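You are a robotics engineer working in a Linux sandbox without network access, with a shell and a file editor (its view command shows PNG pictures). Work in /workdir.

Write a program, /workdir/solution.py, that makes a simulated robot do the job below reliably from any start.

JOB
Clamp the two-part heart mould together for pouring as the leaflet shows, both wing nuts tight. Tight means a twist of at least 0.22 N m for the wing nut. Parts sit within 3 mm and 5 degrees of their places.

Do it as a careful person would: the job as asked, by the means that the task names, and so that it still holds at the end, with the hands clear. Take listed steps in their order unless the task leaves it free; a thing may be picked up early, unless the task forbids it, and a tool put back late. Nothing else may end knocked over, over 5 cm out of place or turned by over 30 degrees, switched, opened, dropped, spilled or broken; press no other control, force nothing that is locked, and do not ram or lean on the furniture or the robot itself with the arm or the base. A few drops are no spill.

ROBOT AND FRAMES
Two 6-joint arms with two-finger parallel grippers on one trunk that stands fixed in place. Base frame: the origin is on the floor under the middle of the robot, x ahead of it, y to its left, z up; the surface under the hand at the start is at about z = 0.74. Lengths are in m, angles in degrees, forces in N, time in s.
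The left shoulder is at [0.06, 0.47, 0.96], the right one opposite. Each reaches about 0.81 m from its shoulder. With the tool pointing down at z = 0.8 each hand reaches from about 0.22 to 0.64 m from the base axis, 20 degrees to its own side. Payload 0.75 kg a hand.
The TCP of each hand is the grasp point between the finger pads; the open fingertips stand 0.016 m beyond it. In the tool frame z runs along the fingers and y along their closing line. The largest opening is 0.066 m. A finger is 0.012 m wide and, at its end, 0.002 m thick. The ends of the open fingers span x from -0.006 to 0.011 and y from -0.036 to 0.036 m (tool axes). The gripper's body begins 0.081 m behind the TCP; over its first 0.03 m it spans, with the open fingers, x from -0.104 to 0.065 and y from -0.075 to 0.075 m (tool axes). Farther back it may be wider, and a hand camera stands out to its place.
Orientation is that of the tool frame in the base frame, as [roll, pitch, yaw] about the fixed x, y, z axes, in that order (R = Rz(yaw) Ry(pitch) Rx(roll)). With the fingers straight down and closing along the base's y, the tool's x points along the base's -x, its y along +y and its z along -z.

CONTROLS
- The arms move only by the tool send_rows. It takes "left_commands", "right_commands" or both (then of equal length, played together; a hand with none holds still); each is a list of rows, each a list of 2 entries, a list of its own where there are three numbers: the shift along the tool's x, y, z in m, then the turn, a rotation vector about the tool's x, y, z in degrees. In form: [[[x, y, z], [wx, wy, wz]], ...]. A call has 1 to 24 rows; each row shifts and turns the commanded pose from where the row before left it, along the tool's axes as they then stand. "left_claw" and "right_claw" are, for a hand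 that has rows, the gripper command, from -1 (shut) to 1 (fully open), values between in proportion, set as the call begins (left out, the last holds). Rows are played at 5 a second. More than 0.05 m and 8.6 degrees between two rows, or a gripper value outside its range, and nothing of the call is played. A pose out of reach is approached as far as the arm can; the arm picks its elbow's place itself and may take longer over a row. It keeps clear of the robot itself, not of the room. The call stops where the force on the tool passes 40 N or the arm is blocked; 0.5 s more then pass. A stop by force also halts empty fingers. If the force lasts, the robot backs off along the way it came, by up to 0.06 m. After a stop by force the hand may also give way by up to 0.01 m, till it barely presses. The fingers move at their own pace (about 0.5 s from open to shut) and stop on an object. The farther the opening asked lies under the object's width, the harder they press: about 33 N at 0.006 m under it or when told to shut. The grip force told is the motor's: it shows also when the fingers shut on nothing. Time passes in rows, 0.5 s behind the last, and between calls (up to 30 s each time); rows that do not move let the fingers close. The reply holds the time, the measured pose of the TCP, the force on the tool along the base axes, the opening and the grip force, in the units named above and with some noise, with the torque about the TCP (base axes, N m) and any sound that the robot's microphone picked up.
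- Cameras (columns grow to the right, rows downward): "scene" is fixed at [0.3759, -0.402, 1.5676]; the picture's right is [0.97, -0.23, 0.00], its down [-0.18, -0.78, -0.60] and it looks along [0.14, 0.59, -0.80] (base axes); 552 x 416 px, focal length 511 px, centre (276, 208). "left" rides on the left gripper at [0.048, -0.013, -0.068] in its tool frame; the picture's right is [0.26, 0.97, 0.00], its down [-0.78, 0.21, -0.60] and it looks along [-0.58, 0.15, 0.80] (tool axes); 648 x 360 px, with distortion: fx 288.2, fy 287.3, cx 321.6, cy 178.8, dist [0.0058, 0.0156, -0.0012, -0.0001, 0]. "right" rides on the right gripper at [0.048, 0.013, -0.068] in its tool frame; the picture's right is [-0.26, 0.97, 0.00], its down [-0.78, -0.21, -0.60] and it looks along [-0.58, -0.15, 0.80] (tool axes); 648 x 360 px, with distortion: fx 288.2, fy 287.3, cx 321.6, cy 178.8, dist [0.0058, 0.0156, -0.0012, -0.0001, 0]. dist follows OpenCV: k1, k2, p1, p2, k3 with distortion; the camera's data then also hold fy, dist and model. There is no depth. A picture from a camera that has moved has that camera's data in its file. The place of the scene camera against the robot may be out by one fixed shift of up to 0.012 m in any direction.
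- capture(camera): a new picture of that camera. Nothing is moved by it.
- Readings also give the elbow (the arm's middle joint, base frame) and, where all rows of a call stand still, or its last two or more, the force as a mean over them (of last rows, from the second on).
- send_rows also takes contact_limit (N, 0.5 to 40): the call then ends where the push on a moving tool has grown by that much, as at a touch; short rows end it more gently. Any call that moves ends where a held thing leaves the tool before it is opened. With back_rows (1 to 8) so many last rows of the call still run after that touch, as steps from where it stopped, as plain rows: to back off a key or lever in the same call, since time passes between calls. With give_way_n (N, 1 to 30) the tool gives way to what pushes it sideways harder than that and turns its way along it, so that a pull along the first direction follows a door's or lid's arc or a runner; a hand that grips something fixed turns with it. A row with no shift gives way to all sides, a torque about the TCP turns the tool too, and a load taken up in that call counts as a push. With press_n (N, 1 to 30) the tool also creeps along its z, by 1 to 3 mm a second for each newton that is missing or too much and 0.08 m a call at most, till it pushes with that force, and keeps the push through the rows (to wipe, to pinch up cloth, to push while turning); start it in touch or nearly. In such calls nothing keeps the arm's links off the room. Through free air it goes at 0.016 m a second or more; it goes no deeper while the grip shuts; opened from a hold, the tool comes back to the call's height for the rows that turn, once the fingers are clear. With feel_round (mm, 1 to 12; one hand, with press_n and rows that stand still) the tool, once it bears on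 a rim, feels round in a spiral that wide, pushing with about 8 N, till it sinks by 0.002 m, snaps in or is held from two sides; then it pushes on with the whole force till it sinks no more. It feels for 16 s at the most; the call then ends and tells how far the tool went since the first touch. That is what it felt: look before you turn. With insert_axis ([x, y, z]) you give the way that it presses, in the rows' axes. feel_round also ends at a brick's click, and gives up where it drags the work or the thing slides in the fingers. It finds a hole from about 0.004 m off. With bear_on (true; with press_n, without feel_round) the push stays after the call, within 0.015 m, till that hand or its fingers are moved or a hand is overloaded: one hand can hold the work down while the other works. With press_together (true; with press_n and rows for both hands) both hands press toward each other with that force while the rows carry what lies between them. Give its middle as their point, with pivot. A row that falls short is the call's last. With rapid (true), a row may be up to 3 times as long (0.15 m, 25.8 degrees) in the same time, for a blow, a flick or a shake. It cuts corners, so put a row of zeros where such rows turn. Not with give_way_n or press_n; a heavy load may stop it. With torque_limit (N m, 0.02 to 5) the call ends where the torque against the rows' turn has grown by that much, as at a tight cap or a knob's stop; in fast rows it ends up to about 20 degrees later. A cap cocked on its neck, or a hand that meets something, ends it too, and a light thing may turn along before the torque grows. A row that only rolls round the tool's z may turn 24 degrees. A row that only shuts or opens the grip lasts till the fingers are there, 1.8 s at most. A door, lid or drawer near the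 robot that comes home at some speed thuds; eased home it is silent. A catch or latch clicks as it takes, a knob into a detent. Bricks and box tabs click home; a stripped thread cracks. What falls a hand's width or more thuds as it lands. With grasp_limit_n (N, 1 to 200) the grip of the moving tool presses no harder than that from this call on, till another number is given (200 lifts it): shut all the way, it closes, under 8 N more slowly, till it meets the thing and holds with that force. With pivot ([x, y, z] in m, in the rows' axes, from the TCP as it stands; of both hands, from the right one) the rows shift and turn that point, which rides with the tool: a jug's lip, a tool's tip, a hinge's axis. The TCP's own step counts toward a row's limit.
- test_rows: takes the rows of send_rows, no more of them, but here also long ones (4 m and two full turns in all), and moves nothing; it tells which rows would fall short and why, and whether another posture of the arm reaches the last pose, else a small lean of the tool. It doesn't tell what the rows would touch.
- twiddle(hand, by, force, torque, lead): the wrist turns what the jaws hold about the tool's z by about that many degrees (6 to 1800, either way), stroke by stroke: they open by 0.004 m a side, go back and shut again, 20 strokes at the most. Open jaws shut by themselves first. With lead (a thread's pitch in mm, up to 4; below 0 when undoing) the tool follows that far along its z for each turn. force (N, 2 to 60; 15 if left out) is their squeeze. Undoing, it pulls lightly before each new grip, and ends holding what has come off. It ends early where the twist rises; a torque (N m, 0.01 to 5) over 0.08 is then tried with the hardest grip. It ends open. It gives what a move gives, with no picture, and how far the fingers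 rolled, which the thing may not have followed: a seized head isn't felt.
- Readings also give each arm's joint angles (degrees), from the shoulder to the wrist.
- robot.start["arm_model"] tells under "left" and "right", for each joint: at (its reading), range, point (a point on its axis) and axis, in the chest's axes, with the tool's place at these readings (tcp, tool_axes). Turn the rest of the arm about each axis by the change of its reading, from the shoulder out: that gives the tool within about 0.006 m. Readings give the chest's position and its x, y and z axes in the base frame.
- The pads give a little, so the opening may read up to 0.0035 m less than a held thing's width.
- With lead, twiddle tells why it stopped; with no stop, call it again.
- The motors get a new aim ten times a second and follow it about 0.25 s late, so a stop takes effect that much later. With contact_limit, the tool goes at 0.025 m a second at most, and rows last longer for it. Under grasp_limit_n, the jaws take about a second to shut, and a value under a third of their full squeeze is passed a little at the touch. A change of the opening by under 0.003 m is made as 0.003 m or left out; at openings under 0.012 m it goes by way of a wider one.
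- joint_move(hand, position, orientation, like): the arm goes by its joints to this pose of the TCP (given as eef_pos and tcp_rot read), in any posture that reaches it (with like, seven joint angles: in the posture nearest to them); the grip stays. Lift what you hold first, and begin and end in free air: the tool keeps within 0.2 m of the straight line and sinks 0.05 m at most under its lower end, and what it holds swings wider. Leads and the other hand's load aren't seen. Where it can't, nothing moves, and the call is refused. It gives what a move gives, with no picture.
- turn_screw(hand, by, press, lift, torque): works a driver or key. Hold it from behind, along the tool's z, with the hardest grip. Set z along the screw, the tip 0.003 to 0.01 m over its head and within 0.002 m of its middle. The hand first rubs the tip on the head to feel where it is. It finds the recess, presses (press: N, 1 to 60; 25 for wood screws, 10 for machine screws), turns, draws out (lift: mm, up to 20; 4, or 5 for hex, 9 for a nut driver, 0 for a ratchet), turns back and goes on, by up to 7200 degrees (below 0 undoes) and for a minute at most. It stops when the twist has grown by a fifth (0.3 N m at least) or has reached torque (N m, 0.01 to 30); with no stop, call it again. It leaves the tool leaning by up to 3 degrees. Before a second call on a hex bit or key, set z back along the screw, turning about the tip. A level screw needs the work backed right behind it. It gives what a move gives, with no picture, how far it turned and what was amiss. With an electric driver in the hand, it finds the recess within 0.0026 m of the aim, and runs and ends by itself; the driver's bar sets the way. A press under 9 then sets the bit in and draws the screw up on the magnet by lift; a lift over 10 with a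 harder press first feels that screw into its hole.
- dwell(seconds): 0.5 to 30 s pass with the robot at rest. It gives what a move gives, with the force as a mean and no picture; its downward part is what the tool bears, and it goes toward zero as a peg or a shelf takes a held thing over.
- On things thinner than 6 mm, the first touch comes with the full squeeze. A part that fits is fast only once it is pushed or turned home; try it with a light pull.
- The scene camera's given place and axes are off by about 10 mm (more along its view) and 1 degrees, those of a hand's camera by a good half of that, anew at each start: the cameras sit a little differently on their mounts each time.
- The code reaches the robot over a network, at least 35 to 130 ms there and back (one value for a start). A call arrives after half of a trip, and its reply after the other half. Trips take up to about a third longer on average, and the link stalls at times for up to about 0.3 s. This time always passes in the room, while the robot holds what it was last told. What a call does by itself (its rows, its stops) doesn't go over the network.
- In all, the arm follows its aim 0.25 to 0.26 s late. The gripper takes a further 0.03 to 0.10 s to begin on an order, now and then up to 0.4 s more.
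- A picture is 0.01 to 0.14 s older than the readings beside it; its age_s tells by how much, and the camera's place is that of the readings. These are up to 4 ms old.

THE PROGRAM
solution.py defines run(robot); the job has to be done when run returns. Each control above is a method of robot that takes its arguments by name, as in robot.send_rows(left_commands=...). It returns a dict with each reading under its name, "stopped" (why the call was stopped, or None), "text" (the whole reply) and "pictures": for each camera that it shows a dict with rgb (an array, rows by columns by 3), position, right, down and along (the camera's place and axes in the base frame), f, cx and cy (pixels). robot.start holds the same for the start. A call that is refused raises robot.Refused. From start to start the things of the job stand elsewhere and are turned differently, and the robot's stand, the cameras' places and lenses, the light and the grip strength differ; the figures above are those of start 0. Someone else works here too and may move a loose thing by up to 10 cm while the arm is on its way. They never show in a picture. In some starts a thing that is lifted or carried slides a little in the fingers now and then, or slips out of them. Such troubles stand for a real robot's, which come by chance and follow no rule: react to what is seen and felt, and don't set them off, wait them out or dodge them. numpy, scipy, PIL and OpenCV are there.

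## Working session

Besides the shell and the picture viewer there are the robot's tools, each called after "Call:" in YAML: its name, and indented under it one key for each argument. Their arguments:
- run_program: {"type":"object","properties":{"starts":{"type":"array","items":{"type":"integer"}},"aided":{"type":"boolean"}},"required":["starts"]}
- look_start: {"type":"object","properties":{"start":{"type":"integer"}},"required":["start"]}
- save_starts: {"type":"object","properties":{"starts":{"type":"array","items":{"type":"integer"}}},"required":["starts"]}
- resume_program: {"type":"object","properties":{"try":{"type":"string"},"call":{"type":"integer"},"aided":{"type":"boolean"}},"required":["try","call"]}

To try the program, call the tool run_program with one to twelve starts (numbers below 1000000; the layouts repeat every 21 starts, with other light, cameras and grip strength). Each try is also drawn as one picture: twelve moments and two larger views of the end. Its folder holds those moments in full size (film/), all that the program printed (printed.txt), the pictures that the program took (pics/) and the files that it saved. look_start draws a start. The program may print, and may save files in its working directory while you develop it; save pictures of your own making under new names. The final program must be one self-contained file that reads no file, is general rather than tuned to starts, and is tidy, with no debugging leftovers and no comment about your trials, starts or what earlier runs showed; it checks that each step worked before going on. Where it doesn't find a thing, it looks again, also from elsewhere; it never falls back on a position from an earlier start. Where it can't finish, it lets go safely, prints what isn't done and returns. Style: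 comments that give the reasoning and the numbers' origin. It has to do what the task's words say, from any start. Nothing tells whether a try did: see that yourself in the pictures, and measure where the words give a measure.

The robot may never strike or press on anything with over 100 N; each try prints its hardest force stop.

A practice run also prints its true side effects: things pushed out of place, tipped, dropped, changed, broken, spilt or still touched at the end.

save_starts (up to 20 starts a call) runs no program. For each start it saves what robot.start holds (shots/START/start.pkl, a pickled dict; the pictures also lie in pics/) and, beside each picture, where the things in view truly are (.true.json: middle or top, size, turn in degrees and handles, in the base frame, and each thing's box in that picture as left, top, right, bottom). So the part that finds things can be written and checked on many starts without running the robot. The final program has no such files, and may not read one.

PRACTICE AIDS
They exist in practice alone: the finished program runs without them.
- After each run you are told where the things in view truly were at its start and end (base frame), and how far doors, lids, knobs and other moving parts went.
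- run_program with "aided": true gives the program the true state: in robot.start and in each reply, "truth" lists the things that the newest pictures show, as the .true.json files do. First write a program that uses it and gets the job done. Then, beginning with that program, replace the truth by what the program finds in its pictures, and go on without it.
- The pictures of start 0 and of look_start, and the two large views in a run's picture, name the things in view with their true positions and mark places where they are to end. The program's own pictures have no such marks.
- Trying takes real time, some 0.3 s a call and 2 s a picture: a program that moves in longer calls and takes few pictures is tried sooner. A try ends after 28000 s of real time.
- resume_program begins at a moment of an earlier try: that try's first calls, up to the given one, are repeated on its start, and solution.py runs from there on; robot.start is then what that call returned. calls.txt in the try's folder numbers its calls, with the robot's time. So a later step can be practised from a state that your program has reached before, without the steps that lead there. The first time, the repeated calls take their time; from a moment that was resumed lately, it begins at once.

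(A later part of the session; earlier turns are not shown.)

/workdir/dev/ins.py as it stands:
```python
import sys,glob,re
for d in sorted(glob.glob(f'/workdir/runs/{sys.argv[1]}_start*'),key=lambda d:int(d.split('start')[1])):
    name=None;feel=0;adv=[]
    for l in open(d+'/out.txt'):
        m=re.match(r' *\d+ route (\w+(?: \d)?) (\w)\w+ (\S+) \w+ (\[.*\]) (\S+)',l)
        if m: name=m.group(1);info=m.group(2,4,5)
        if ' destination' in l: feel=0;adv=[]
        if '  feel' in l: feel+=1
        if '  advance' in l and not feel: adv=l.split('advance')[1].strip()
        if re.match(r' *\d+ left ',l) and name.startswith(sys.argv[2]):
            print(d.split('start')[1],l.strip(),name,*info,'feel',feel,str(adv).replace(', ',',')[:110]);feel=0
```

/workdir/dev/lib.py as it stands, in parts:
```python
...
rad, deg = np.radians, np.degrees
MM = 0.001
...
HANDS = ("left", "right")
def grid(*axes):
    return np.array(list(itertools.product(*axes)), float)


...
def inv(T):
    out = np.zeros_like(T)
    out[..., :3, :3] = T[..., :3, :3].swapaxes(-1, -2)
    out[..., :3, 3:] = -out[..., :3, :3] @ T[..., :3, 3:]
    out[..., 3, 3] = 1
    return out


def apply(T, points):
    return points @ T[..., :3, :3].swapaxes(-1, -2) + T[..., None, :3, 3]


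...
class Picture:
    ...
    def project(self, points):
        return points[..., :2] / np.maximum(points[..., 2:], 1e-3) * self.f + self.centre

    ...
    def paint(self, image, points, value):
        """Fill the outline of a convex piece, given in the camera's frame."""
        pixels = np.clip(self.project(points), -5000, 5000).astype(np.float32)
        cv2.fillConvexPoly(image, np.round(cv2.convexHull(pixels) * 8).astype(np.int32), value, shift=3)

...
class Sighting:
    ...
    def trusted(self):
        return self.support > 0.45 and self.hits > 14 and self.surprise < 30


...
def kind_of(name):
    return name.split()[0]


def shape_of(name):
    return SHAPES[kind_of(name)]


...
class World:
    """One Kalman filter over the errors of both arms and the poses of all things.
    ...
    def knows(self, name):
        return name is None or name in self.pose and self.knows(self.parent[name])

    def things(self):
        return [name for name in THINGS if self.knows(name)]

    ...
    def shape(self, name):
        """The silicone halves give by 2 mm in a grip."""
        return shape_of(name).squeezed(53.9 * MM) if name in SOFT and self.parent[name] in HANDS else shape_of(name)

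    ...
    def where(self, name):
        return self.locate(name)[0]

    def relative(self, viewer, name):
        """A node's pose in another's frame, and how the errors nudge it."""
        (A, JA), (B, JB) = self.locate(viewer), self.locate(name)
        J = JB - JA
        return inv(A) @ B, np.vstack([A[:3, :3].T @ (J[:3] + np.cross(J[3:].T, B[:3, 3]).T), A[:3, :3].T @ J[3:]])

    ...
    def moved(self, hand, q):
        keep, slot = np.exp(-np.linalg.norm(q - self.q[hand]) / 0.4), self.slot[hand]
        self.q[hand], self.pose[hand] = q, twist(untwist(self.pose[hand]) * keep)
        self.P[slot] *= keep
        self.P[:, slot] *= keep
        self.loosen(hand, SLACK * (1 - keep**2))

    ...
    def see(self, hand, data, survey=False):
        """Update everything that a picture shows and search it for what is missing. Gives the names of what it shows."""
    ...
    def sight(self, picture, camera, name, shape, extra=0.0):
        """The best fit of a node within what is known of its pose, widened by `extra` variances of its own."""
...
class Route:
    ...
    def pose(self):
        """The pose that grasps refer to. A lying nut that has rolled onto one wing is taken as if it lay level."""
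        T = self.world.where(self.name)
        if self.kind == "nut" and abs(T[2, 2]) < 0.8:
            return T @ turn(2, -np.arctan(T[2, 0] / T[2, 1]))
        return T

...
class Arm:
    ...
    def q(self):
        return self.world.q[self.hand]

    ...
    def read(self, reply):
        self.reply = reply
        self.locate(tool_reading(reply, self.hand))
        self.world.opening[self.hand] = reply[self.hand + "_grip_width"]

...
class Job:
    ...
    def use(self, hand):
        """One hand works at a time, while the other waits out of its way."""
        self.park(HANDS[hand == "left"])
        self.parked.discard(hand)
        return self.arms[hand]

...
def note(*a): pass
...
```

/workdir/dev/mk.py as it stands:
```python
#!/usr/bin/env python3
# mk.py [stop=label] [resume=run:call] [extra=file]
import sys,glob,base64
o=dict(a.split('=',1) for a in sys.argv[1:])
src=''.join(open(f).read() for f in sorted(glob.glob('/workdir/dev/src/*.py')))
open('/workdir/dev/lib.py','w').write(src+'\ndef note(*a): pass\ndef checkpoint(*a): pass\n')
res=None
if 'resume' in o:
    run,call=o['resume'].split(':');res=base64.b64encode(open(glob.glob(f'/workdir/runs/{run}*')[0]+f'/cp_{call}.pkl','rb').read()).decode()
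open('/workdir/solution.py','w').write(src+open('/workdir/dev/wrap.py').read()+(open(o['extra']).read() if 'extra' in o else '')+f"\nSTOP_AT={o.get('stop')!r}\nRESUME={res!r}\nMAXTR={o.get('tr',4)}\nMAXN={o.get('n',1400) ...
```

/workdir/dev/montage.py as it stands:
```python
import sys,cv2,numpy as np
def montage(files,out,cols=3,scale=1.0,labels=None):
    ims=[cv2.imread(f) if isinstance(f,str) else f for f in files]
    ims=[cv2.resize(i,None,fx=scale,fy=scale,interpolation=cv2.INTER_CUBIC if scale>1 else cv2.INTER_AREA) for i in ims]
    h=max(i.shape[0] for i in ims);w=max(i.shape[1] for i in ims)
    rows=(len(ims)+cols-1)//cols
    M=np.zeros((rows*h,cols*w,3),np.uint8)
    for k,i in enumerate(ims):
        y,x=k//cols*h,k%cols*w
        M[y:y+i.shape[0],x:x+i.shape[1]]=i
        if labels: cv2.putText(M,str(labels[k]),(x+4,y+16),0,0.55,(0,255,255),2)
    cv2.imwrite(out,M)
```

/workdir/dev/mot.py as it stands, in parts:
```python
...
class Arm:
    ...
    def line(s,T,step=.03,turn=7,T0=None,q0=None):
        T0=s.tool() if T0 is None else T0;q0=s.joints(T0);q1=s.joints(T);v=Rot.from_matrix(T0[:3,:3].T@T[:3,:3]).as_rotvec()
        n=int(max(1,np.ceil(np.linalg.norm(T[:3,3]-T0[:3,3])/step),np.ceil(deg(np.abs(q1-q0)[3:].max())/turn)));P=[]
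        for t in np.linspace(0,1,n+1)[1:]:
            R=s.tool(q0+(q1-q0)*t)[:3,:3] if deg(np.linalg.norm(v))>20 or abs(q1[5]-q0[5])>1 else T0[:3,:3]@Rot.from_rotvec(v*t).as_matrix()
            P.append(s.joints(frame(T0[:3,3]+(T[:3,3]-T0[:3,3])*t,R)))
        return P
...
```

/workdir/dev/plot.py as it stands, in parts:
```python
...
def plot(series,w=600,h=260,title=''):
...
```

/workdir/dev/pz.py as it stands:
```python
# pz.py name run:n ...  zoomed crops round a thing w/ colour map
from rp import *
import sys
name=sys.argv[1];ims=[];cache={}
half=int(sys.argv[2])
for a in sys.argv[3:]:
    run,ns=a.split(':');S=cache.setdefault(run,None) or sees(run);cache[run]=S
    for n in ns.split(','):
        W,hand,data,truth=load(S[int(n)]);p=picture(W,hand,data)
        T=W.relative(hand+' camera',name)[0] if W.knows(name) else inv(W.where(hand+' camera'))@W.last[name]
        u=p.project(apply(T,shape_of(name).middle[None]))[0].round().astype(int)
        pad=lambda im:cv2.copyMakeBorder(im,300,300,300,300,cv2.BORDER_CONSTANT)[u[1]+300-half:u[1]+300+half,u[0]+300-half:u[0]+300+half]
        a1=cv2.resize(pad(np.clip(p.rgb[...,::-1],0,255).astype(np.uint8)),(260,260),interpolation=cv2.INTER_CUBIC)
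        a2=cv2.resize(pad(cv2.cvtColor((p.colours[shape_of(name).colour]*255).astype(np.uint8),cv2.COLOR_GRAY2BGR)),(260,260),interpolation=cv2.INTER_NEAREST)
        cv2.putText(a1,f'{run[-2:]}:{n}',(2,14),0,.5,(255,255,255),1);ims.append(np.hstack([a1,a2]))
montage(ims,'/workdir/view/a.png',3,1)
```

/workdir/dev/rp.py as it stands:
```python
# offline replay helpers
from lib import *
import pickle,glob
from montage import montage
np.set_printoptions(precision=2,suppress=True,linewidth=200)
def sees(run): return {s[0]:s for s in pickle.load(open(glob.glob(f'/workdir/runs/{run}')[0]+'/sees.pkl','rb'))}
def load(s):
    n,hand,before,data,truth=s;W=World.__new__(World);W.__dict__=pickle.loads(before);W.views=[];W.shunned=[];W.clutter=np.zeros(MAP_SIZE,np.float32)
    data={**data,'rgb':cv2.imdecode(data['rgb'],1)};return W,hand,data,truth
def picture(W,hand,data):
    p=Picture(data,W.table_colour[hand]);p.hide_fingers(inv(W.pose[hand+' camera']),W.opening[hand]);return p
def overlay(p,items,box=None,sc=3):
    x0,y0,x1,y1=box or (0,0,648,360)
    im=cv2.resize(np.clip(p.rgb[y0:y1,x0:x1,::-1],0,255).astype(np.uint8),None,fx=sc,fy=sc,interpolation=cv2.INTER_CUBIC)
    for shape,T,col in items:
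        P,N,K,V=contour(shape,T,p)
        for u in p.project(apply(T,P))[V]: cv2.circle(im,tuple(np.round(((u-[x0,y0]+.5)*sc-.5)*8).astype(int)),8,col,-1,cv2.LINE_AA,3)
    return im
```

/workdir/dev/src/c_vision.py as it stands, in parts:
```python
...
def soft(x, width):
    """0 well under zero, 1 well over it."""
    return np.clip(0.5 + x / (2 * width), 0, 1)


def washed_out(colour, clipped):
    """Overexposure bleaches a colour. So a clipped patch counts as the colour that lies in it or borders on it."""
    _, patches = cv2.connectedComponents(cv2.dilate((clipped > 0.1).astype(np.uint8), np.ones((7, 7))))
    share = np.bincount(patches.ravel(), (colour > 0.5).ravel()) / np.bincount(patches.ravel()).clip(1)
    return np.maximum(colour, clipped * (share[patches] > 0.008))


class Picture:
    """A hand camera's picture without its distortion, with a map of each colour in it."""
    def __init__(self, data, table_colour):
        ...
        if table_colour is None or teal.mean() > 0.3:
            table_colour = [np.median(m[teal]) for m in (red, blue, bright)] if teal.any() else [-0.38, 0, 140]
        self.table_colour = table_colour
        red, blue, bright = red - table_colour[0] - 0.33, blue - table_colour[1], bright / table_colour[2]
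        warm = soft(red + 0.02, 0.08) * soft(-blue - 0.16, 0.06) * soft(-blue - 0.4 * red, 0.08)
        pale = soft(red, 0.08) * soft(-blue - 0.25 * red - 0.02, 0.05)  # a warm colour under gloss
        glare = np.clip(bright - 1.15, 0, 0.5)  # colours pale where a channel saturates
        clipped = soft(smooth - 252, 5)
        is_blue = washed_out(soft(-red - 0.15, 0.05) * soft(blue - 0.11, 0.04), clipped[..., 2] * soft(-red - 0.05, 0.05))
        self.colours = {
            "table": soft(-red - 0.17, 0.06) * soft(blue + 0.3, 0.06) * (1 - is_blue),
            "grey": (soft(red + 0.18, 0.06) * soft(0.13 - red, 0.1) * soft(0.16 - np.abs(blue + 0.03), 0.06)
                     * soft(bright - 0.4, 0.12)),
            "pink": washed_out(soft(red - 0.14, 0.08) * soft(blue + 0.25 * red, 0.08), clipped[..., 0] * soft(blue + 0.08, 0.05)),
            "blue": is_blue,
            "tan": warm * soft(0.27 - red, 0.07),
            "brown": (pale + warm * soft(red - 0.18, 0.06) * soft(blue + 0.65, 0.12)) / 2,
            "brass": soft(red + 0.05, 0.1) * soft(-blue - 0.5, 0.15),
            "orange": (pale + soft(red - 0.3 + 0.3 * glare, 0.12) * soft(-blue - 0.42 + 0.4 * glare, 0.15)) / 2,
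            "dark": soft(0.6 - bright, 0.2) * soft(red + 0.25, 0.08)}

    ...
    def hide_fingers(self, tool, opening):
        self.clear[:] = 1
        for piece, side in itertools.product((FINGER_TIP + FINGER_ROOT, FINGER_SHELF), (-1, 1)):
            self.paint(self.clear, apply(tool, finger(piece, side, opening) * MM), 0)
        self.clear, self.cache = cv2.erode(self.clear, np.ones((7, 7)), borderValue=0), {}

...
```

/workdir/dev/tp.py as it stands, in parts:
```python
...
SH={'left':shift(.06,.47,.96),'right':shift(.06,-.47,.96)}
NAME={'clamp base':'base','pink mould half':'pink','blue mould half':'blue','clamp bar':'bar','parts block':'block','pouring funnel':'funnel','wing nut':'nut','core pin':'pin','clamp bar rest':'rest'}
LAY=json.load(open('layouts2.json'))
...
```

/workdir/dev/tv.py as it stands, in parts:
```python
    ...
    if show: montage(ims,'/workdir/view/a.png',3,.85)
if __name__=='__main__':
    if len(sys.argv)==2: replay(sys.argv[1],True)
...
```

```bash
cd /workdir/dev; for k in pink blue bar nut funnel; do python3 ins.py 034 $k | cut -c1-150| sed 's/\[ *\(-\?[0-9]*\)\. *\(-\?[0-9]*\)\. *\([0-9]*\)\.\]//'; done | grep -v "pin [12]"
```

```text
0 70 left 1.7 proud 1.6 pink l  0.0 feel 0 [(-0.5,-0.6,6.1),(-0.9,-1.1,3.0),(-0.1,-1.5,2.1),(0.3,-1.2,1.7)]
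1 54 left 1.8 proud 1.7 pink l  0.0 feel 0 [(0.4,0.3,5.3),(0.1,-0.9,2.3),(0.5,-1.3,1.8)]
2 61 left 1.4 proud 2.0 pink l  20.0 feel 0 [(-0.3,-1.0,4.7),(0.4,-1.1,1.6),(0.5,-1.2,1.4)]
3 105 left 1.5 proud 2.9 pink r  30.0 feel 1 [(0.9,0.4,5.6),(0.8,0.5,5.5)]
3 118 left 2.0 proud 3.0 pink r  30.0 feel 0 [(0.7,0.5,1.9),(0.7,0.5,2.0)]
3 132 left 1.3 proud 2.2 pink r  30.0 feel 0 [(0.3,0.1,1.9),(0.7,0.4,1.3)]
5 58 left 1.7 proud 1.9 pink l  5.0 feel 0 [(0.7,-0.3,1.8),(0.7,-0.2,1.7)]
6 69 left 3.1 proud 3.9 pink l  15.0 feel 14 [(-0.6,-0.2,4.5),(0.7,-1.8,2.9),(0.7,-1.8,2.8)]
6 81 left 1.8 proud 2.0 pink l  15.0 feel 0 [(-0.7,-0.2,2.6),(-0.0,-0.8,1.8),(0.1,-0.8,1.8)]
8 57 left 1.2 proud 1.7 pink l  20.0 feel 0 [(0.1,-0.4,1.4),(0.1,-0.4,1.2)]
9 86 left 1.3 proud 1.5 pink r  10.0 feel 0 [(-0.1,-0.0,6.6),(0.2,0.1,4.1),(0.4,-0.1,1.4),(0.4,-0.1,1.3)]
10 53 left 1.9 proud 2.1 pink l  0.0 feel 0 [(-0.4,1.1,2.6),(0.2,0.5,1.9),(0.3,0.4,1.9)]
12 54 left 2.0 proud 2.1 pink l  20.0 feel 0 [(0.7,1.7,3.5),(1.7,-0.1,1.7),(1.6,-0.2,2.0)]
18 89 left 0.7 proud 1.7 pink l  0.0 feel 0 [(-0.3,-0.1,4.6),(-0.3,-0.2,0.7)]
20 58 left 1.6 proud 2.2 pink l  0.0 feel 0 [(-0.1,0.1,2.8),(0.3,-0.8,1.7),(0.4,-0.9,1.6)]
1 217 left 1.5 proud 1.4 blue l  10.0 feel 0 [(0.5,-0.6,17.6),(0.1,-0.4,14.0),(0.7,-1.0,11.2),(0.9,-1.0,8.0),(-0.4,0.6,5.0),(0.2,-1.2,1.9
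2 196 left 1.2 proud 1.2 blue l  20.0 feel 0 [(1.2,-0.7,14.9),(0.3,-2.2,13.1),(-0.1,-0.7,9.1),(-0.3,-0.7,6.6),(-0.1,0.2,2.4),(0.2,-0.3,1.
3 309 left 0.6 proud 1.7 blue r  30.0 feel 0 [(0.7,0.7,14.2),(-0.0,0.2,10.6),(1.5,0.7,7.9),(1.8,1.2,5.9),(0.2,0.2,2.6),(-0.5,0.5,0.6)]
6 210 left 1.7 proud 1.6 blue l  15.0 feel 0 [(-1.0,-0.4,14.4),(-0.5,-0.9,12.5),(-0.1,-1.0,9.2),(0.2,-0.9,6.2),(0.2,-0.5,1.2),(0.7,-0.9,1
8 190 left 0.1 proud 0.9 blue l  20.0 feel 0 [(0.6,-1.6,22.0),(0.5,-0.2,18.9),(0.6,-0.7,14.5),(-0.4,0.1,10.1),(1.8,-0.4,7.0),(0.9,-1.0,5.
9 530 left 7.2 proud 9.9 blue r  0.0 feel 14 [(0.3,-0.1,17.1),(0.4,-0.0,13.5),(0.4,-0.1,10.9),(1.1,0.7,10.2),(1.3,1.1,10.0)]
9 561 left 1.3 proud 1.9 blue r  0.0 feel 14 [(-0.0,-0.0,16.6),(-0.0,0.1,13.9),(-0.2,0.3,10.9),(-0.3,0.0,7.5),(-0.3,0.4,5.5),(-0.8,0.6,5.
10 177 left 0.7 proud 1.1 blue l  5.0 feel 0 [(0.2,0.6,16.4),(0.0,-0.1,12.5),(0.0,-0.7,8.8),(-0.4,0.0,4.2),(0.4,-1.2,1.6),(0.7,-1.8,0.7)]
20 201 left 1.1 proud 1.2 blue l  5.0 feel 0 [(-1.1,-0.3,13.7),(0.4,-1.2,11.8),(0.5,0.0,8.1),(0.4,0.2,4.6),(0.5,0.1,1.5),(0.5,0.2,1.1)]
1 299 left 0.3 proud 0.2 bar l  0.0 feel 6 [(0.4,-0.3,19.4),(0.0,0.3,16.0),(0.2,-0.1,13.1),(-0.1,0.4,8.9),(0.0,-0.6,5.9),(0.2,-0.1,3.0),(
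2 245 left 0.7 proud 2.2 bar r  30.0 feel 6 [(0.3,0.2,16.5),(-0.2,0.7,12.4),(-0.8,-0.8,7.1),(-0.7,-0.9,2.2),(0.2,0.4,1.3),(0.2,0.4,1.1)]
3 359 left 0.5 proud 1.2 bar r  30.0 feel 6 [(0.3,0.7,18.8),(-0.1,0.9,16.3),(-0.6,0.6,12.9),(-0.2,0.4,9.0),(0.5,0.7,5.5),(0.5,0.5,3.4),(0
6 260 left 1.2 proud 1.1 bar l  25.0 feel 6 [(0.8,-0.9,20.4),(-0.4,-0.1,16.9),(0.1,0.3,11.4),(0.6,-0.2,8.2),(-0.2,-0.5,5.2),(-0.2,-0.3,1.
8 272 left -0.0 proud 1.1 bar r  10.0 feel 6 [(0.6,0.6,18.9),(0.9,-0.2,16.1),(0.0,-0.9,11.8),(0.2,-0.5,7.8),(0.2,-0.0,4.6),(0.1,0.1,0.7)]
10 282 left 0.3 proud 1.2 bar l  5.0 feel 6 [(0.3,-0.3,18.3),(0.2,-0.4,14.6),(0.2,-0.5,11.3),(0.4,-0.5,8.0),(0.1,-0.3,4.4),(0.1,0.2,0.9)]
20 287 left 0.4 proud 0.9 bar l  15.0 feel 6 [(1.3,-1.1,18.1),(-0.8,0.4,13.6),(0.7,-0.3,10.5),(-0.1,0.4,5.2),(-0.1,0.3,1.4),(-0.0,0.1,1.1
1 375 left 1.7 proud 1.8 nut 1 r  5.0 feel 1 [(0.7,1.0,4.7),(0.5,1.1,4.5)]
1 543 left 1.3 proud 1.2 nut 2 l  0.0 feel 0 [(0.4,-0.6,3.5),(0.6,-1.0,1.3),(0.6,-1.0,1.3)]
2 311 left 1.7 proud 1.6 nut 1 r  0.0 feel 0 [(0.2,0.3,3.4),(0.3,0.3,1.7),(0.3,0.3,1.7)]
2 450 left 1.6 proud 1.9 nut 2 l  5.0 feel 0 [(0.2,-1.1,3.4),(0.3,-1.3,1.9),(0.4,-1.2,1.6)]
3 441 left 1.4 proud 1.6 nut 1 r  15.0 feel 6 [(2.2,1.1,6.7)]
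3 589 left 0.7 proud 0.7 nut 2 l  20.0 feel 1 [(1.2,-1.0,7.2)]
6 329 left 0.6 proud 0.8 nut 1 r  0.0 feel 1 [(0.8,0.4,4.4),(0.9,0.6,4.4)]
6 476 left 1.7 proud 1.9 nut 2 l  5.0 feel 5 [(0.1,-0.6,2.9),(0.6,-0.7,2.1),(0.6,-0.7,2.0)]
8 339 left 0.8 proud 1.0 nut 1 r  15.0 feel 0 [(1.1,0.8,4.7),(-0.3,-0.4,0.8)]
8 473 left 1.3 proud 1.2 nut 2 r  5.0 feel 0 [(0.5,0.6,4.0),(0.9,0.1,1.3),(0.9,0.1,1.3)]
10 354 left 0.0 proud 0.7 nut 1 r  0.0 feel 2 [(0.6,1.7,4.2)]
10 512 left 1.1 proud 2.8 nut 2 l  15.0 feel 10 [(-1.1,-0.0,4.2),(-1.1,-0.0,4.1)]
10 527 left 1.7 proud 2.1 nut 2 l  15.0 feel 3 [(-1.2,-0.0,2.1),(-1.2,0.0,2.1)]
20 356 left 1.4 proud 1.6 nut 1 r  10.0 feel 0 [(-0.3,-0.5,1.5),(-0.3,-0.5,1.4)]
20 499 left 1.7 proud 1.8 nut 2 l  0.0 feel 0 [(0.9,-1.2,6.9),(0.3,-0.6,4.3),(0.3,0.2,1.7),(0.3,0.2,1.7)]
1 731 left 13.3 proud 15.2 funnel r  10.0 feel 14 [(0.2,0.7,15.9),(0.7,1.0,15.6)]
1 754 left 2.6 proud 1.6 funnel r  10.0 feel 1 [(-1.5,1.9,13.0),(-1.1,2.5,10.1),(-1.4,2.0,7.4),(-1.3,2.2,6.6),(-1.1,1.9,6.1)]
1 795 left 0.9 proud -0.3 funnel l  0.0 feel 1 [(0.5,-0.7,15.5),(0.6,-0.7,15.6)]
1 838 left 0.5 proud -0.6 funnel l  0.0 feel 4 [(1.0,-0.7,15.4),(0.9,-0.7,15.4)]
2 619 left 1.0 proud -0.2 funnel r  15.0 feel 0 [(0.6,0.2,15.6),(-0.6,0.9,12.1),(0.1,0.8,8.6),(0.4,1.8,7.3),(-1.0,1.0,4.1),(-0.4,1.6,1.0)
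3 791 left 0.7 proud 0.5 funnel r  30.0 feel 0 [(1.5,0.5,15.8),(-0.4,0.4,12.2),(-0.2,0.3,9.0),(0.2,0.2,5.4),(0.1,0.4,2.5),(0.0,0.2,0.7)]
6 653 left 0.8 proud -0.1 funnel r  25.0 feel 3 [(0.5,0.4,14.9),(1.9,2.1,14.8)]
6 697 left 0.9 proud 0.2 funnel r  15.0 feel 3 [(0.2,-0.1,15.6),(1.7,1.7,15.1)]
8 638 left 0.1 proud -0.7 funnel r  10.0 feel 0 [(-0.3,0.9,15.1),(-0.1,-0.1,10.5),(0.8,0.9,8.0),(0.5,0.3,4.8),(0.6,0.1,1.5),(0.8,0.2,0.1)
10 718 left -0.6 proud -1.6 funnel r  30.0 feel 7 [(0.8,0.9,17.7),(1.0,1.2,15.4),(1.0,1.1,15.0)]
20 670 left -0.4 proud -1.4 funnel r  40.0 feel 1 [(-0.5,1.4,14.9),(-0.2,2.3,15.1)]
```

```bash
cd /workdir/dev; cat > ins2.py <<'EOF'
# true offsets from seat at each "left" line and the following "placed?" line
import sys,glob,re,pickle,numpy as np
np.set_printoptions(precision=1,suppress=True)
NM={'pink':'pink mould half','blue':'blue mould half','bar':'clamp bar','funnel':'pouring funnel','nut':'wing nut','pin':'core pin'}
Z=dict(pink=.762,blue=.781,bar=.794,funnel=.805,nut=.816,pin=.772)
for d in sorted(glob.glob(f'/workdir/runs/{sys.argv[1]}_start*'),key=lambda d:int(d.split('start')[1])):
    L=pickle.load(open(d+'/log.pkl','rb'));TR={n:r['truth'] for n,nm,k,r in L if nm=='capture'};known={}
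    for l in open(d+'/out.txt'):
        n=int(l.split()[0]) if l.split() and l.split()[0].isdigit() else None
        if n in TR:
            for t in TR[n]: known[t['name']]=t
        m=re.match(r' *\d+ route (\w+)',l)
        if m: k=m.group(1)
        if re.match(r' *\d+ (left|placed\?) ',l) and k in sys.argv[2:]:
            host=known['pink mould half' if k=='pin' else 'clamp base'];a=np.radians(host['yaw']);R=np.array([[np.cos(a),np.sin(a),0],[-np.sin(a),np.cos(a),0],[0,0,1]])
            c=[(R@(np.array(t['centre'])-[*host['centre'][:2],Z[k]])*1e3,t['tilt']) for t in TR.get(n,[]) if t['name']==NM[k]]
            print(d.split('start')[1],k,l.strip()[:75],'| true',*[f'{a} {b}' for a,b in c if np.linalg.norm(a)<100])
EOF
python3 ins2.py 034 pink | grep left;  python3 ins2.py 034 funnel; python3 ins2.py 034 pin | grep -E "^(1|3|9|12) "
```

```text
0 pink 70 left 1.7 proud 1.6 | true [0.1 1.  0. ] 0
1 pink 54 left 1.8 proud 1.7 | true [-0.8 -0.6  0. ] 0
2 pink 61 left 1.4 proud 2.0 | true [-0.9 -1.1  0. ] 0
3 pink 105 left 1.5 proud 2.9 | true [-0.3  2.   1. ] 1
3 pink 118 left 2.0 proud 3.0 | true [-0.3  2.   1. ] 1
3 pink 132 left 1.3 proud 2.2 | true [-0.1  1.   0. ] 0
5 pink 58 left 1.7 proud 1.9 | true [-1.1 -1.7  0. ] 0
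6 pink 69 left 3.1 proud 3.9 | true [-0.9 -0.5  1. ] 1
6 pink 81 left 1.8 proud 2.0 | true [-0.5  0.9  0. ] 0
8 pink 57 left 1.2 proud 1.7 | true [-0.4  0.9  0. ] 0
9 pink 86 left 1.3 proud 1.5 | true [-0.2 -1.4  0. ] 0
10 pink 53 left 1.9 proud 2.1 | true [-0.1 -2.   0. ] 0
12 pink 54 left 2.0 proud 2.1 | true [ 1.2 -0.8  0. ] 0
18 pink 89 left 0.7 proud 1.7 | true [0. 0. 0.] 0
20 pink 58 left 1.6 proud 2.2 | true [-0.5  0.9  0. ] 0
1 funnel 731 left 13.3 proud 15.2 | true [-2.9 -1.2 18. ] 3
1 funnel 754 left 2.6 proud 1.6 | true [-1.5 -1.3  4. ] 2
1 funnel 760 placed? funnel False [ 1.46 -0.23  1.78  1.39  0.61 -0.42] | true [-0.8 -0.6  4. ] 2
1 funnel 795 left 0.9 proud -0.3 | true [-0.8 -0.6  2. ] 1
1 funnel 801 placed? funnel False [ 1.51 -0.23 -2.26 -0.19  0.43 -3.  ] | true [-0.8 -0.6  0. ] 0
1 funnel 838 left 0.5 proud -0.6 | true [-0.8 -0.6  1. ] 0
1 funnel 844 placed? funnel True [ 0.31  0.36 -0.34 -0.08  0.48 -0.02] | true [-0.8 -0.6  0. ] 0
2 funnel 619 left 1.0 proud -0.2 | true [ 1.1 -0.9  2. ] 1
2 funnel 625 placed? funnel True [ 0.37 -0.24 -0.37 -0.01  0.2   0.02] | true [1.  0.1 0. ] 0
3 funnel 791 left 0.7 proud 0.5 | true [-2.1  0.7  3. ] 1
3 funnel 797 placed? funnel True [-0.05 -0.08 -0.43  0.    0.24 -0.03] | true [-2.1  0.7  0. ] 0
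6 funnel 653 left 0.8 proud -0.1 | true [-1.8  1.3  2. ] 2
6 funnel 659 placed? funnel False [-0.62  0.29 -2.35 -0.    0.06  3.1 ] | true [-1.8  1.3  0. ] 0
6 funnel 697 left 0.9 proud 0.2 | true [-1.8  1.3  2. ] 2
6 funnel 703 placed? funnel True [-0.81  0.49 -0.64  0.01  0.18  0.04] | true [-1.3  0.4  0. ] 0
8 funnel 638 left 0.1 proud -0.7 | true [0. 0. 2.] 0
8 funnel 644 placed? funnel True [ 0.02 -0.19 -0.45 -0.26  0.1   0.03] | true [0. 0. 0.] 0
10 funnel 718 left -0.6 proud -1.6 | true [-1.1 -0.9  1. ] 1
10 funnel 724 placed? funnel True [-0.11  0.65 -0.45 -0.36  0.14 -0.05] | true [-1.1 -0.9  0. ] 0
20 funnel 670 left -0.4 proud -1.4 | true [ 1.4 -0.4  1. ] 1
20 funnel 676 placed? funnel True [-0.35 -0.2  -0.43 -0.07  0.09 -0.01] | true [ 1.4 -0.4  0. ] 0
1 pin 97 left 2.6 proud 2.2 | true [-31.2   0.4   0. ] 1
1 pin 103 placed? pin 1 True [ 0.03  0.1   0.01 -0.17  0.06  0.01] | true [-30.6  -0.3   0. ] 0
1 pin 147 left 10.1 proud 8.2 | true [-31.2   0.4   0. ] 0 [30.  -5.3 11. ] 8
1 pin 167 left 0.9 proud -1.3 | true [-30.6  -0.3   0. ] 0 [31.2 -0.4  2. ] 3
1 pin 177 placed? pin 2 True [ 0.06 -0.14 -0.02  0.29  0.07 -0.  ] | true [-30.6  -0.3   0. ] 0 [31.2 -0.4  0. ] 0
3 pin 177 left 0.1 proud -0.2 | true [-31.3  -0.4   0. ] 1
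3 pin 183 placed? pin 1 True [-0.   -0.01 -0.01 -0.03  0.04  0.  ] | true [-31.3  -0.4   0. ] 0
3 pin 232 left 0.6 proud 0.6 | true [31.4 -0.6  1. ] 2 [-31.3  -0.4   0. ] 0
3 pin 238 placed? pin 2 True [ 0.05  0.12 -0.01 -0.25  0.1   0.01] | true [31.3  0.4  0. ] 0 [-31.3  -0.4   0. ] 0
9 pin 140 left 2.9 proud 3.0 | true [34.5 -3.9  9. ] 31
9 pin 153 placed? pin 1 False [-4.52  3.88 -1.5  -4.49 -4.29  1.63] | true [30.1  4.   0. ] 79
9 pin 245 left 9.4 proud 8.4 | true [25.9 -3.8 13. ] 46
9 pin 277 left 5.2 proud 4.9 | true [24.  -6.4 11. ] 56
9 pin 299 left 2.2 proud 2.4 | true [23.2 -7.  10. ] 61
9 pin 305 placed? pin 1 False [-0.58  3.67 -0.47 -0.41 -0.61  0.12] | true [28.2 -7.1  0. ] 103
9 pin 395 left 2.7 proud 3.3 | true [32.7 -2.  10. ] 156
9 pin 401 placed? pin 1 True [ 0.11  0.06 -0.   -0.15  0.27  0.02] | true [ 35.8 -12.    1. ] 113
9 pin 439 left 0.4 proud 0.5 | true [-31.6  -0.2   0. ] 1 [ 34.7 -11.1   1. ] 113
9 pin 445 placed? pin 2 True [ 0.18 -0.04 -0.01  0.09  0.41  0.  ] | true [-31.6  -0.2   0. ] 0 [ 35.2 -12.    1. ] 113
12 pin 98 left 0.5 proud 0.4 | true [-30.6   0.7   1. ] 0
12 pin 104 placed? pin 1 True [ 0.02  0.02 -0.03 -0.03  0.06  0.01] | true [-30.6   0.7   0. ] 0
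12 pin 142 left 0.8 proud 0.4 | true [31.4  1.   2. ] 1 [-30.6   0.2   0. ] 0
12 pin 152 placed? pin 2 False [-2.39 -2.81 -0.44 -3.48  3.89 -0.78] | true [31.6  0.   0. ] 0 [-30.6   0.2   0. ] 0
12 pin 198 left 2.6 proud 2.6 | true [28.2  7.   8. ] 38 [-30.6   0.7   0. ] 0
12 pin 204 placed? pin 2 False [-1.58  5.11 -0.08 -6.01 -5.59 -0.78] | true [30.2  1.3 -3. ] 90 [-30.6   0.7   0. ] 0
```

```bash
cd /workdir/dev
cat > cs.py <<'EOF'
# colour stats of blue top etc. vs nearby table
from rp import *
import sys
rows=[]
for d in sorted(glob.glob('/workdir/runs/03[24]_start*')):
    S=sees(d.split('/')[-1]);k=0
    for n,s in S.items():
        W,hand,data,truth=load(s)
        if n<20: continue
        p=None
        for name in ('blue','pink','bar','block','funnel','base'):
            if not W.knows(name): continue
            T=W.relative(hand+' camera',name)[0];V=shape_of(name).pieces[0][0];top=V[V[:,2]>V[:,2].max()-1e-4]
            P=apply(T,top)
            if P[:,2].min()<.03 or abs(P.mean(0)[0]/P.mean(0)[2])>1 or abs(P.mean(0)[1]/P.mean(0)[2])>.6: continue
            if name!='blue' and n%3: continue
            if p is None:
                p=picture(W,hand,data);sm=np.maximum(cv2.GaussianBlur(p.rgb,(0,0),.55),0)+4
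                F=np.dstack([np.log(sm[...,0]/sm[...,1])-p.table_colour[0]-.33,np.log(sm[...,2]/sm[...,1])-p.table_colour[1],sm.max(2)/p.table_colour[2],sm.max(2)])
                occ=np.zeros((360,648),np.uint8)
                masks={}
                for o in W.things():
                    m=np.zeros((360,648),np.uint8)
                    for Vv,_ in shape_of(o).pieces:
                        Q=apply(W.relative(hand+' camera',o)[0],Vv)
                        if Q[:,2].min()>.01: p.paint(m,Q,1)
                    masks[o]=m;occ|=m
            m=np.zeros((360,648),np.uint8);p.paint(m,P,1);inner=cv2.erode(m,np.ones((9,9)))*(p.clear>.5)
            order=['base','block','pink','blue','bar','funnel']
            for o in masks:
                if o!=name and o!='rest' and (W.where(o)[2,3]>W.where(name)[2,3]+.002): inner=inner*(1-cv2.dilate(masks[o],np.ones((5,5))))
            ring=cv2.dilate(m,np.ones((61,61)))*(1-cv2.dilate(occ,np.ones((15,15))))*(p.clear>.5)
            if inner.sum()<300: continue
            a=F[inner>0];t=F[ring>0] if ring.sum()>300 else np.zeros((1,4))
            rows.append((d.split('/')[-1],n,hand,name,np.median(a,0),np.median(t,0),np.percentile(t,90,axis=0),p.colours[shape_of(name).colour][inner>0].mean()))
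pickle.dump(rows,open('cs.pkl','wb'));print(len(rows))
EOF
time OMP_NUM_THREADS=1 python3 cs.py
cat > cs2.py <<'EOF'
import pickle,numpy as np,matplotlib;matplotlib.use('Agg');import matplotlib.pyplot as P
R=pickle.load(open('cs.pkl','rb'));f,ax=P.subplots(1,3,figsize=(18,7));col=dict(blue='b',pink='m',bar='brown',block='y',funnel='orange',base='k')
for r in R:
    for a,(i,j) in zip(ax,[(0,1),(2,1),(2,0)]):
        a.plot(r[4][i],r[4][j],'.' if r[7]>.6 else 'x',color=col[r[3]],ms=4);
        if r[5][3]: a.plot(r[5][i],r[5][j],'.',color='g',ms=2)
for a,t in zip(ax,['red-blue','bright-blue','bright-red']): a.set_title(t);a.grid()
P.tight_layout();P.savefig('/workdir/view/a.png',dpi=85)
EOF
python3 cs2.py 2>&1 | tail -1
```

```text
970
ModuleNotFoundError: No module named 'matplotlib'
real	1m3.049s
user	1m1.352s
sys	0m1.956s
```

```bash
cd /workdir/dev; cat > cs2.py <<'EOF'
import pickle,numpy as np,cv2
R=pickle.load(open('cs.pkl','rb'));col=dict(blue=(255,0,0),pink=(255,0,255),bar=(30,60,140),block=(0,190,190),funnel=(0,140,255),base=(0,0,0))
rng=[(-.8,.9),(-1.1,.6),(.3,2.2)];out=[]
for (i,j) in [(0,1),(2,1),(2,0)]:
    im=np.full((760,560,3),255,np.uint8);X=lambda v:int((v-rng[i][0])/np.ptp(rng[i])*560);Y=lambda v:int(760-(v-rng[j][0])/np.ptp(rng[j])*760)
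    for v in np.arange(-1.2,2.3,.2):
        cv2.line(im,(X(v),0),(X(v),760),(225,)*3);cv2.line(im,(0,Y(v)),(560,Y(v)),(225,)*3);cv2.putText(im,f'{v:.1f}',(X(v)-10,755),0,.4,(0,0,0));cv2.putText(im,f'{v:.1f}',(2,Y(v)+4),0,.4,(0,0,0))
    for r in R:
        if r[5][3]: cv2.circle(im,(X(r[5][i]),Y(r[5][j])),1,(0,170,0),-1)
    for r in R: cv2.circle(im,(X(r[4][i]),Y(r[4][j])),2 if r[7]>.6 else 5,col[r[3]],-1 if r[7]>.6 else 1)
    cv2.putText(im,'x=%s y=%s'%(['red','blue','bright'][i],['red','blue','bright'][j]),(100,20),0,.6,(0,0,0));out.append(im)
cv2.imwrite('/workdir/view/a.png',np.hstack(out))
for r in R:
    if r[3]=='blue' and r[7]<.6: print(r[0][2:],r[1],r[2],r[4].round(2),r[5].round(2),round(r[7],2))
EOF
python3 cs2.py 2>&1 | awk 'NR%2==0' | tail -22
```

```text
2_start10 103 right [-3.5000e-01  1.0000e-01  1.6600e+00  2.4218e+02] [ -0.34   0.     1.07 155.82] 0.43
4_start10 100 right [-3.5000e-01  1.0000e-01  1.6700e+00  2.3974e+02] [ -0.34   0.     1.07 154.24] 0.42
4_start10 191 right [-2.9000e-01  5.0000e-02  1.5200e+00  2.3748e+02] [0. 0. 0. 0.] 0.03
4_start12 170 left [ 0.06 -0.1   0.33 45.42] [ 0.08 -0.12  0.33 44.82] 0.07
4_start18 157 left [-3.4000e-01  8.0000e-02  1.5200e+00  2.3772e+02] [-3.6000e-01  1.0000e-02  1.0100e+00  1.5826e+02] 0.16
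4_start18 235 left [-3.4000e-01  8.0000e-02  1.5200e+00  2.3594e+02] [-3.6000e-01  1.0000e-02  1.0100e+00  1.5739e+02] 0.16
4_start5 182 right [-3.100e-01  6.000e-02  1.440e+00  2.234e+02] [-3.4000e-01  2.0000e-02  9.8000e-01  1.5121e+02] 0.15
4_start5 208 right [-3.1000e-01  6.0000e-02  1.4400e+00  2.4153e+02] [-3.4000e-01  2.0000e-02  9.8000e-01  1.6402e+02] 0.14
4_start5 234 right [-3.0000e-01  5.0000e-02  1.4300e+00  2.1787e+02] [-3.4000e-01  1.0000e-02  9.8000e-01  1.4958e+02] 0.08
4_start5 260 right [-3.1000e-01  5.0000e-02  1.4300e+00  2.4442e+02] [-3.4000e-01  1.0000e-02  9.9000e-01  1.6816e+02] 0.12
```

View /workdir/view/a.png

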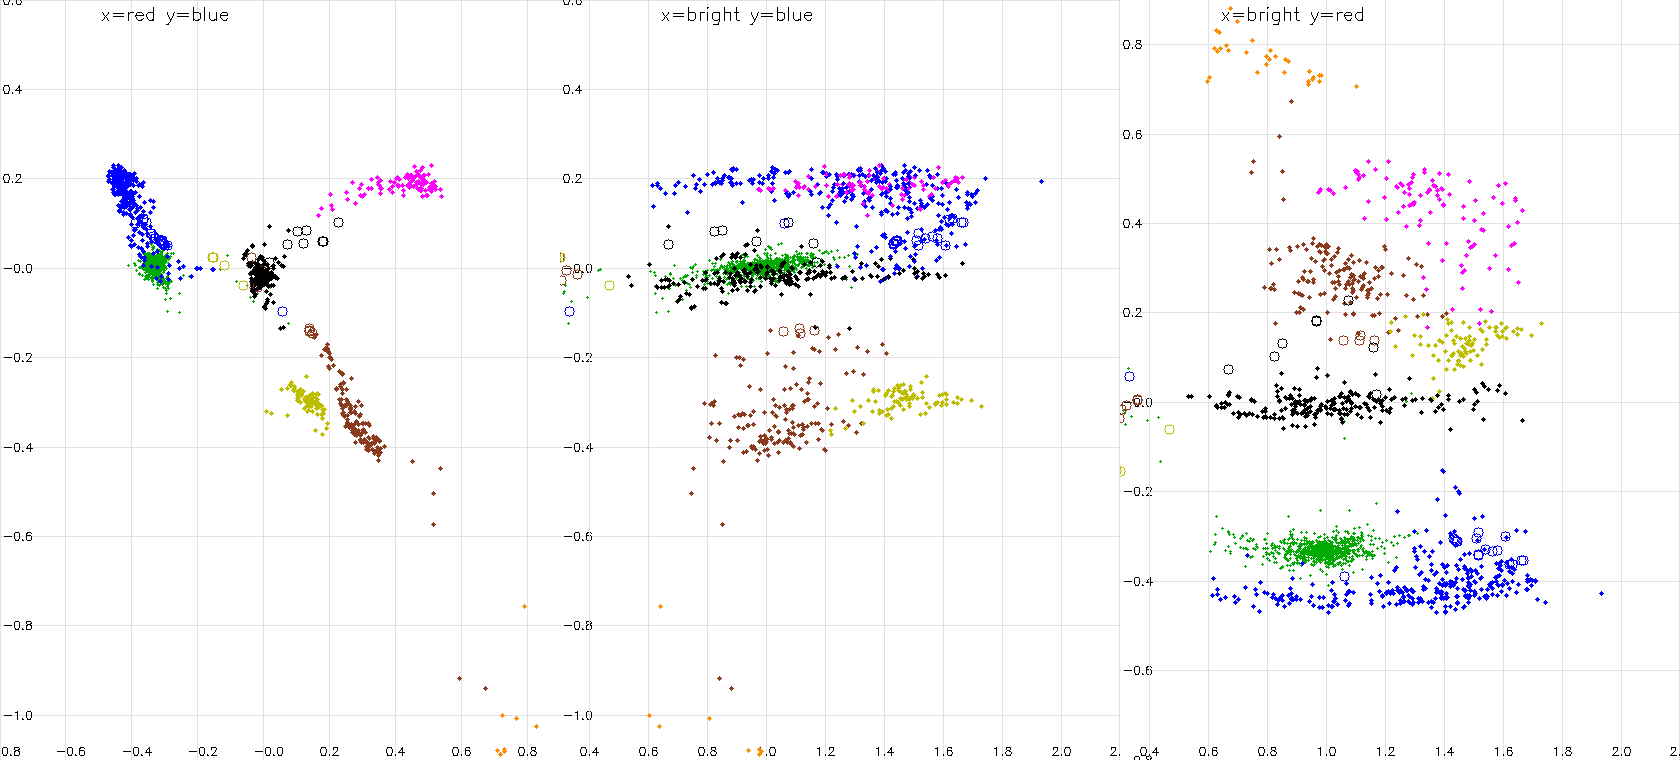

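```bash
cd /workdir/dev; cp -r src src_034; python3 - <<'EOF'
import re
p='src/c_vision.py';s=open(p).read()
s=s.replace('''        is_blue = washed_out(soft(-red - 0.15, 0.05) * soft(blue - 0.11, 0.04), clipped[..., 2] * soft(-red - 0.05, 0.05))
''','''        is_blue = washed_out(soft(-red - 0.15, 0.05) * soft(blue - 0.11 + 0.35 * glare, 0.05), clipped[..., 2] * soft(-red - 0.05, 0.05))
        # A pin's polished side mirrors what is round it, so all that marks it is a narrow band of more yellow than that.
        gilded = cv2.morphologyEx(red - blue, cv2.MORPH_TOPHAT, np.ones((29, 29)))
''')
s=s.replace('''washed_out(soft(red - 0.14, 0.08) * soft(blue + 0.25 * red, 0.08)''','''washed_out(soft(red - 0.14 + 0.12 * glare, 0.08) * soft(blue + 0.25 * red, 0.08)''')
s=s.replace('''            "brass": soft(red + 0.05, 0.1) * soft(-blue - 0.5, 0.15),''','''            "brass": np.minimum(gilded, (1 + soft(red + 0.05, 0.1) * soft(-blue - 0.5, 0.15)) / 2),''')
open(p,'w').write(s)
EOF
cat > ev.py <<'EOF'
# ev.py run kinds...: re-sight things in recorded pictures, old vs new lib
import sys,importlib.util,pickle,glob,numpy as np
def mod(dir,name):
    src=''.join(open(f).read() for f in sorted(glob.glob(dir+'/*.py')))+'\ndef note(*a): pass\n';m=type(sys)(name);exec(compile(src,name,'exec'),m.__dict__);return m
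import cv2
L=[mod('src_034','old'),mod('src','new')]
np.set_printoptions(precision=2,suppress=True,linewidth=200)
rows=[]
for d in sorted(glob.glob('/workdir/runs/'+sys.argv[1]+'_start*')):
    for n,hand,before,data,truth in pickle.load(open(d+'/sees.pkl','rb')):
        st=pickle.loads(before);w=st['watched']
        if not w or w.split()[0] not in sys.argv[2:] or w not in st['pose']: continue
        data={**data,'rgb':cv2.imdecode(data['rgb'],1)};out=[]
        for m in L:
            W=m.World.__new__(m.World);W.__dict__=pickle.loads(before)
            if not W.knows(w): break
            p=m.Picture(data,W.table_colour[hand]);p.hide_fingers(m.inv(W.pose[hand+' camera']),W.opening[hand])
            s=W.sight(p,hand+' camera',w,W.shape(w));out.append((s.support,s.count,s.surprise))
        if len(out)==2 and out[0][1]>0: rows.append((d.split('start')[1],n,w,W.parent[w] if W.parent[w] not in m.HANDS else 'hand',out))
pickle.dump(rows,open('ev.pkl','wb'))
for par in sorted({str(r[3]) for r in rows}):
    A=np.array([[r[4][0][0],r[4][1][0]] for r in rows if str(r[3])==par]);print(par,len(A),'old',np.percentile(A[:,0],[5,15,30,50]),'new',np.percentile(A[:,1],[5,15,30,50]))
print([(r[0],r[1],str(r[3])[:2],round(r[4][1][0],2),r[4][1][1]) for r in rows if r[4][1][0]<.6 and (r[0],r[1]>140)!=('9',True)])
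EOF
OMP_NUM_THREADS=1 python3 ev.py 034 pin | sed 's/np.float64//g'; OMP_NUM_THREADS=1 python3 ev.py 034 blue | sed 's/np.float64//g'
```

```text
None 15 old [0.   0.   0.17 0.36] new [0.   0.03 0.56 0.58]
block 57 old [0.37 0.5  0.77 0.84] new [0.34 0.45 0.75 0.85]
hand 77 old [0.   0.09 0.38 0.7 ] new [0.05 0.68 0.83 0.9 ]
pink 67 old [0.07 0.29 0.43 0.58] new [0.07 0.32 0.45 0.64]
[('0', 122, 'No', (0.58), 65), ('0', 126, 'No', (0.0), 67), ('0', 132, 'No', (0.56), 65), ('0', 136, 'No', (0.15), 67), ('0', 142, 'No', (0.58), 65), ('0', 146, 'No', (0.0), 67), ('0', 152, 'No', (0.58), 65), ('0', 156, 'No', (0.01), 67), ('1', 147, 'ha', (0.39), 19), ('1', 152, 'ha', (0.16), 47), ('12', 152, 'pi', (0.55), 32), ('12', 159, 'pi', (0.58), 47), ('12', 198, 'ha', (0.0), 13), ('12', 208, 'pi', (0.45), 35), ('12', 214, 'pi', (0.52), 18), ('12', 217, 'pi', (0.57), 24), ('12', 221, 'pi', (0.41), 28), ('12', 224, 'pi', (0.48), 22), ('12', 234, 'pi', (0.07), 28), ('12', 244, 'pi', (0.1), 29), ('12', 254, 'pi', (0.01), 28), ('12', 264, 'pi', (0.45), 16), ('12', 267, 'pi', (0.32), 17), ('18', 171, 'bl', (0.1), 48), ('18', 177, 'bl', (0.39), 20), ('18', 181, 'bl', (0.36), 27), ('18', 184, 'bl', (0.41), 23), ('18', 190, 'bl', (0.46), 16), ('18', 194, 'bl', (0.45), 22), ('18', 204, 'bl', (0.26), 20), ('18', 207, 'bl', (0.39), 28), ('18', 213, 'bl', (0.5), 16), ('18', 216, 'bl', (0.43), 15), ('18', 219, 'bl', (0.5), 12), ('18', 249, 'bl', (0.07), 48), ('3', 232, 'ha', 0, 0), ('6', 114, 'ha', (0.6), 17), ('9', 117, 'ha', (0.06), 32), ('9', 120, 'ha', 0, 0), ('9', 140, 'ha', (0.0), 11)]
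None 43 old [0.07 0.35 0.84 0.89] new [0.85 0.89 0.95 0.98]
hand 40 old [0.35 0.85 0.88 0.91] new [0.77 0.86 0.89 0.91]
pink 8 old [0.92 0.92 0.92 0.94] new [0.95 0.95 0.96 0.97]
[('3', 259, 'ha', (0.01), 148), ('6', 175, 'No', (0.58), 119)]
```

```bash
cd /workdir/dev; ./mk.py >/dev/null; cat > rs.py <<'EOF'
# rs.py run name half n0 n n ...: replay sees from n0 (state carried on), show crops round a thing
from rp import *
import sys,lib
lib.note=lambda *a:print('   ',*a)
NAME = {'clamp base': 'base', 'pink mould half': 'pink', 'blue mould half': 'blue', 'clamp bar': 'bar', 'parts block': 'block', 'pouring funnel': 'funnel', 'wing nut': 'nut', 'core pin': 'pin'}
CEN = dict(base=34.5, pink=10, blue=9, bar=4, block=10, funnel=25, nut=10.5, pin=17)
def err(W,n,truth):
    k=kind_of(n);C=[t for t in truth if NAME.get(t['name'])==k]
    if not C or not W.knows(n): return ''
    T=W.where(n);c=apply(T,np.array([[0,0,CEN[k]*MM]]))[0];t=min(C,key=lambda t:np.linalg.norm(c-t['centre']))
    return str(np.r_[(c-t['centre'])*1e3,deg(np.arccos(min(T[2,2],1)))-t['tilt']].round(1))
def replay(run,name,half,ns,carry=True,quiet=False):
    S=sees(run);W=None;ims=[]
    for n in ns:
        W1,hand,data,truth=load(S[n])
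        if W is None or not carry: W=W1
        else:
            for h in HANDS: W.moved(h,W1.q[h])
            W.opening=W1.opening
        shown=W.see(hand,data);p=W.picture
        print(n,hand[0],*[f"{m}{'' if s.trusted() else '!'}:{s.support:.2f}/{s.count}/{s.surprise:.0f}{err(W,m,truth)}" for m,s in p.sightings.items() if s.count and (not quiet or m==name)])
        if not W.knows(name): continue
        T=W.relative(hand+' camera',name)[0];u=p.project(apply(T,shape_of(name).middle[None]))[0].round().astype(int)
        u=np.clip(u,[half,half],[648-half,360-half]);im=overlay(p,[(W.shape(name),T,(0,0,255))],(u[0]-half,u[1]-half,u[0]+half,u[1]+half),130/half)
        cv2.putText(im,str(n),(2,14),0,.5,(255,255,255),1);ims.append(cv2.resize(im,(260,260)))
    return ims
if __name__=='__main__':
    montage(replay(sys.argv[1],sys.argv[2],int(sys.argv[3]),[int(a) for a in sys.argv[4:]]),'/workdir/view/a.png',6,1)
EOF
OMP_NUM_THREADS=1 python3 rs.py 034_start0 "pin 1" 30 111 116 122 126 132 136
```

```text
111 r pin 1:0.79/75/0[ 4.1 -2.3 -0.   0. ] nut 1:0.92/48/6[ 3.9 -1.4  0.2  0. ]
116 l base:0.81/67/1[ 4.7 -1.7 -0.1  0. ] pink:0.66/64/4[ 4.4 -1.8 -0.2  0.2] bar:0.58/83/1[ 5.1 -2.2  0.1  0.1] block:0.94/67/1[ 4.  -2.3  0.1  0.1] funnel:0.91/103/4[ 3.8 -1.7  0.1  0.1] pin 1:0.88/70/3[ 3.9 -2.3 -0.   0. ] nut 1:0.93/78/1[ 4.  -1.3  0.2  0. ]
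122 l pin 1:0.73/65/2[ 3.8 -2.4 -0.1  0. ] nut 1:0.92/87/0[ 3.9 -1.3  0.3  0. ]
126 l base!:0.70/13/0[ 4.5 -1.7 -0.1  0. ] pin 1:0.94/67/3[ 3.9 -2.4 -0.   0. ] nut 1:0.93/89/1[ 3.9 -1.4  0.2  0. ]
132 l pin 1:0.67/65/0[ 3.9 -2.4 -0.   0.1] nut 1:0.91/90/1[ 3.9 -1.5  0.2  0. ]
136 l base!:0.73/11/0[ 4.6 -1.8 -0.1  0. ] pin 1:0.84/67/2[ 3.9 -2.4 -0.   0.1] nut 1:0.93/93/0[ 3.9 -1.5  0.2  0. ]
```

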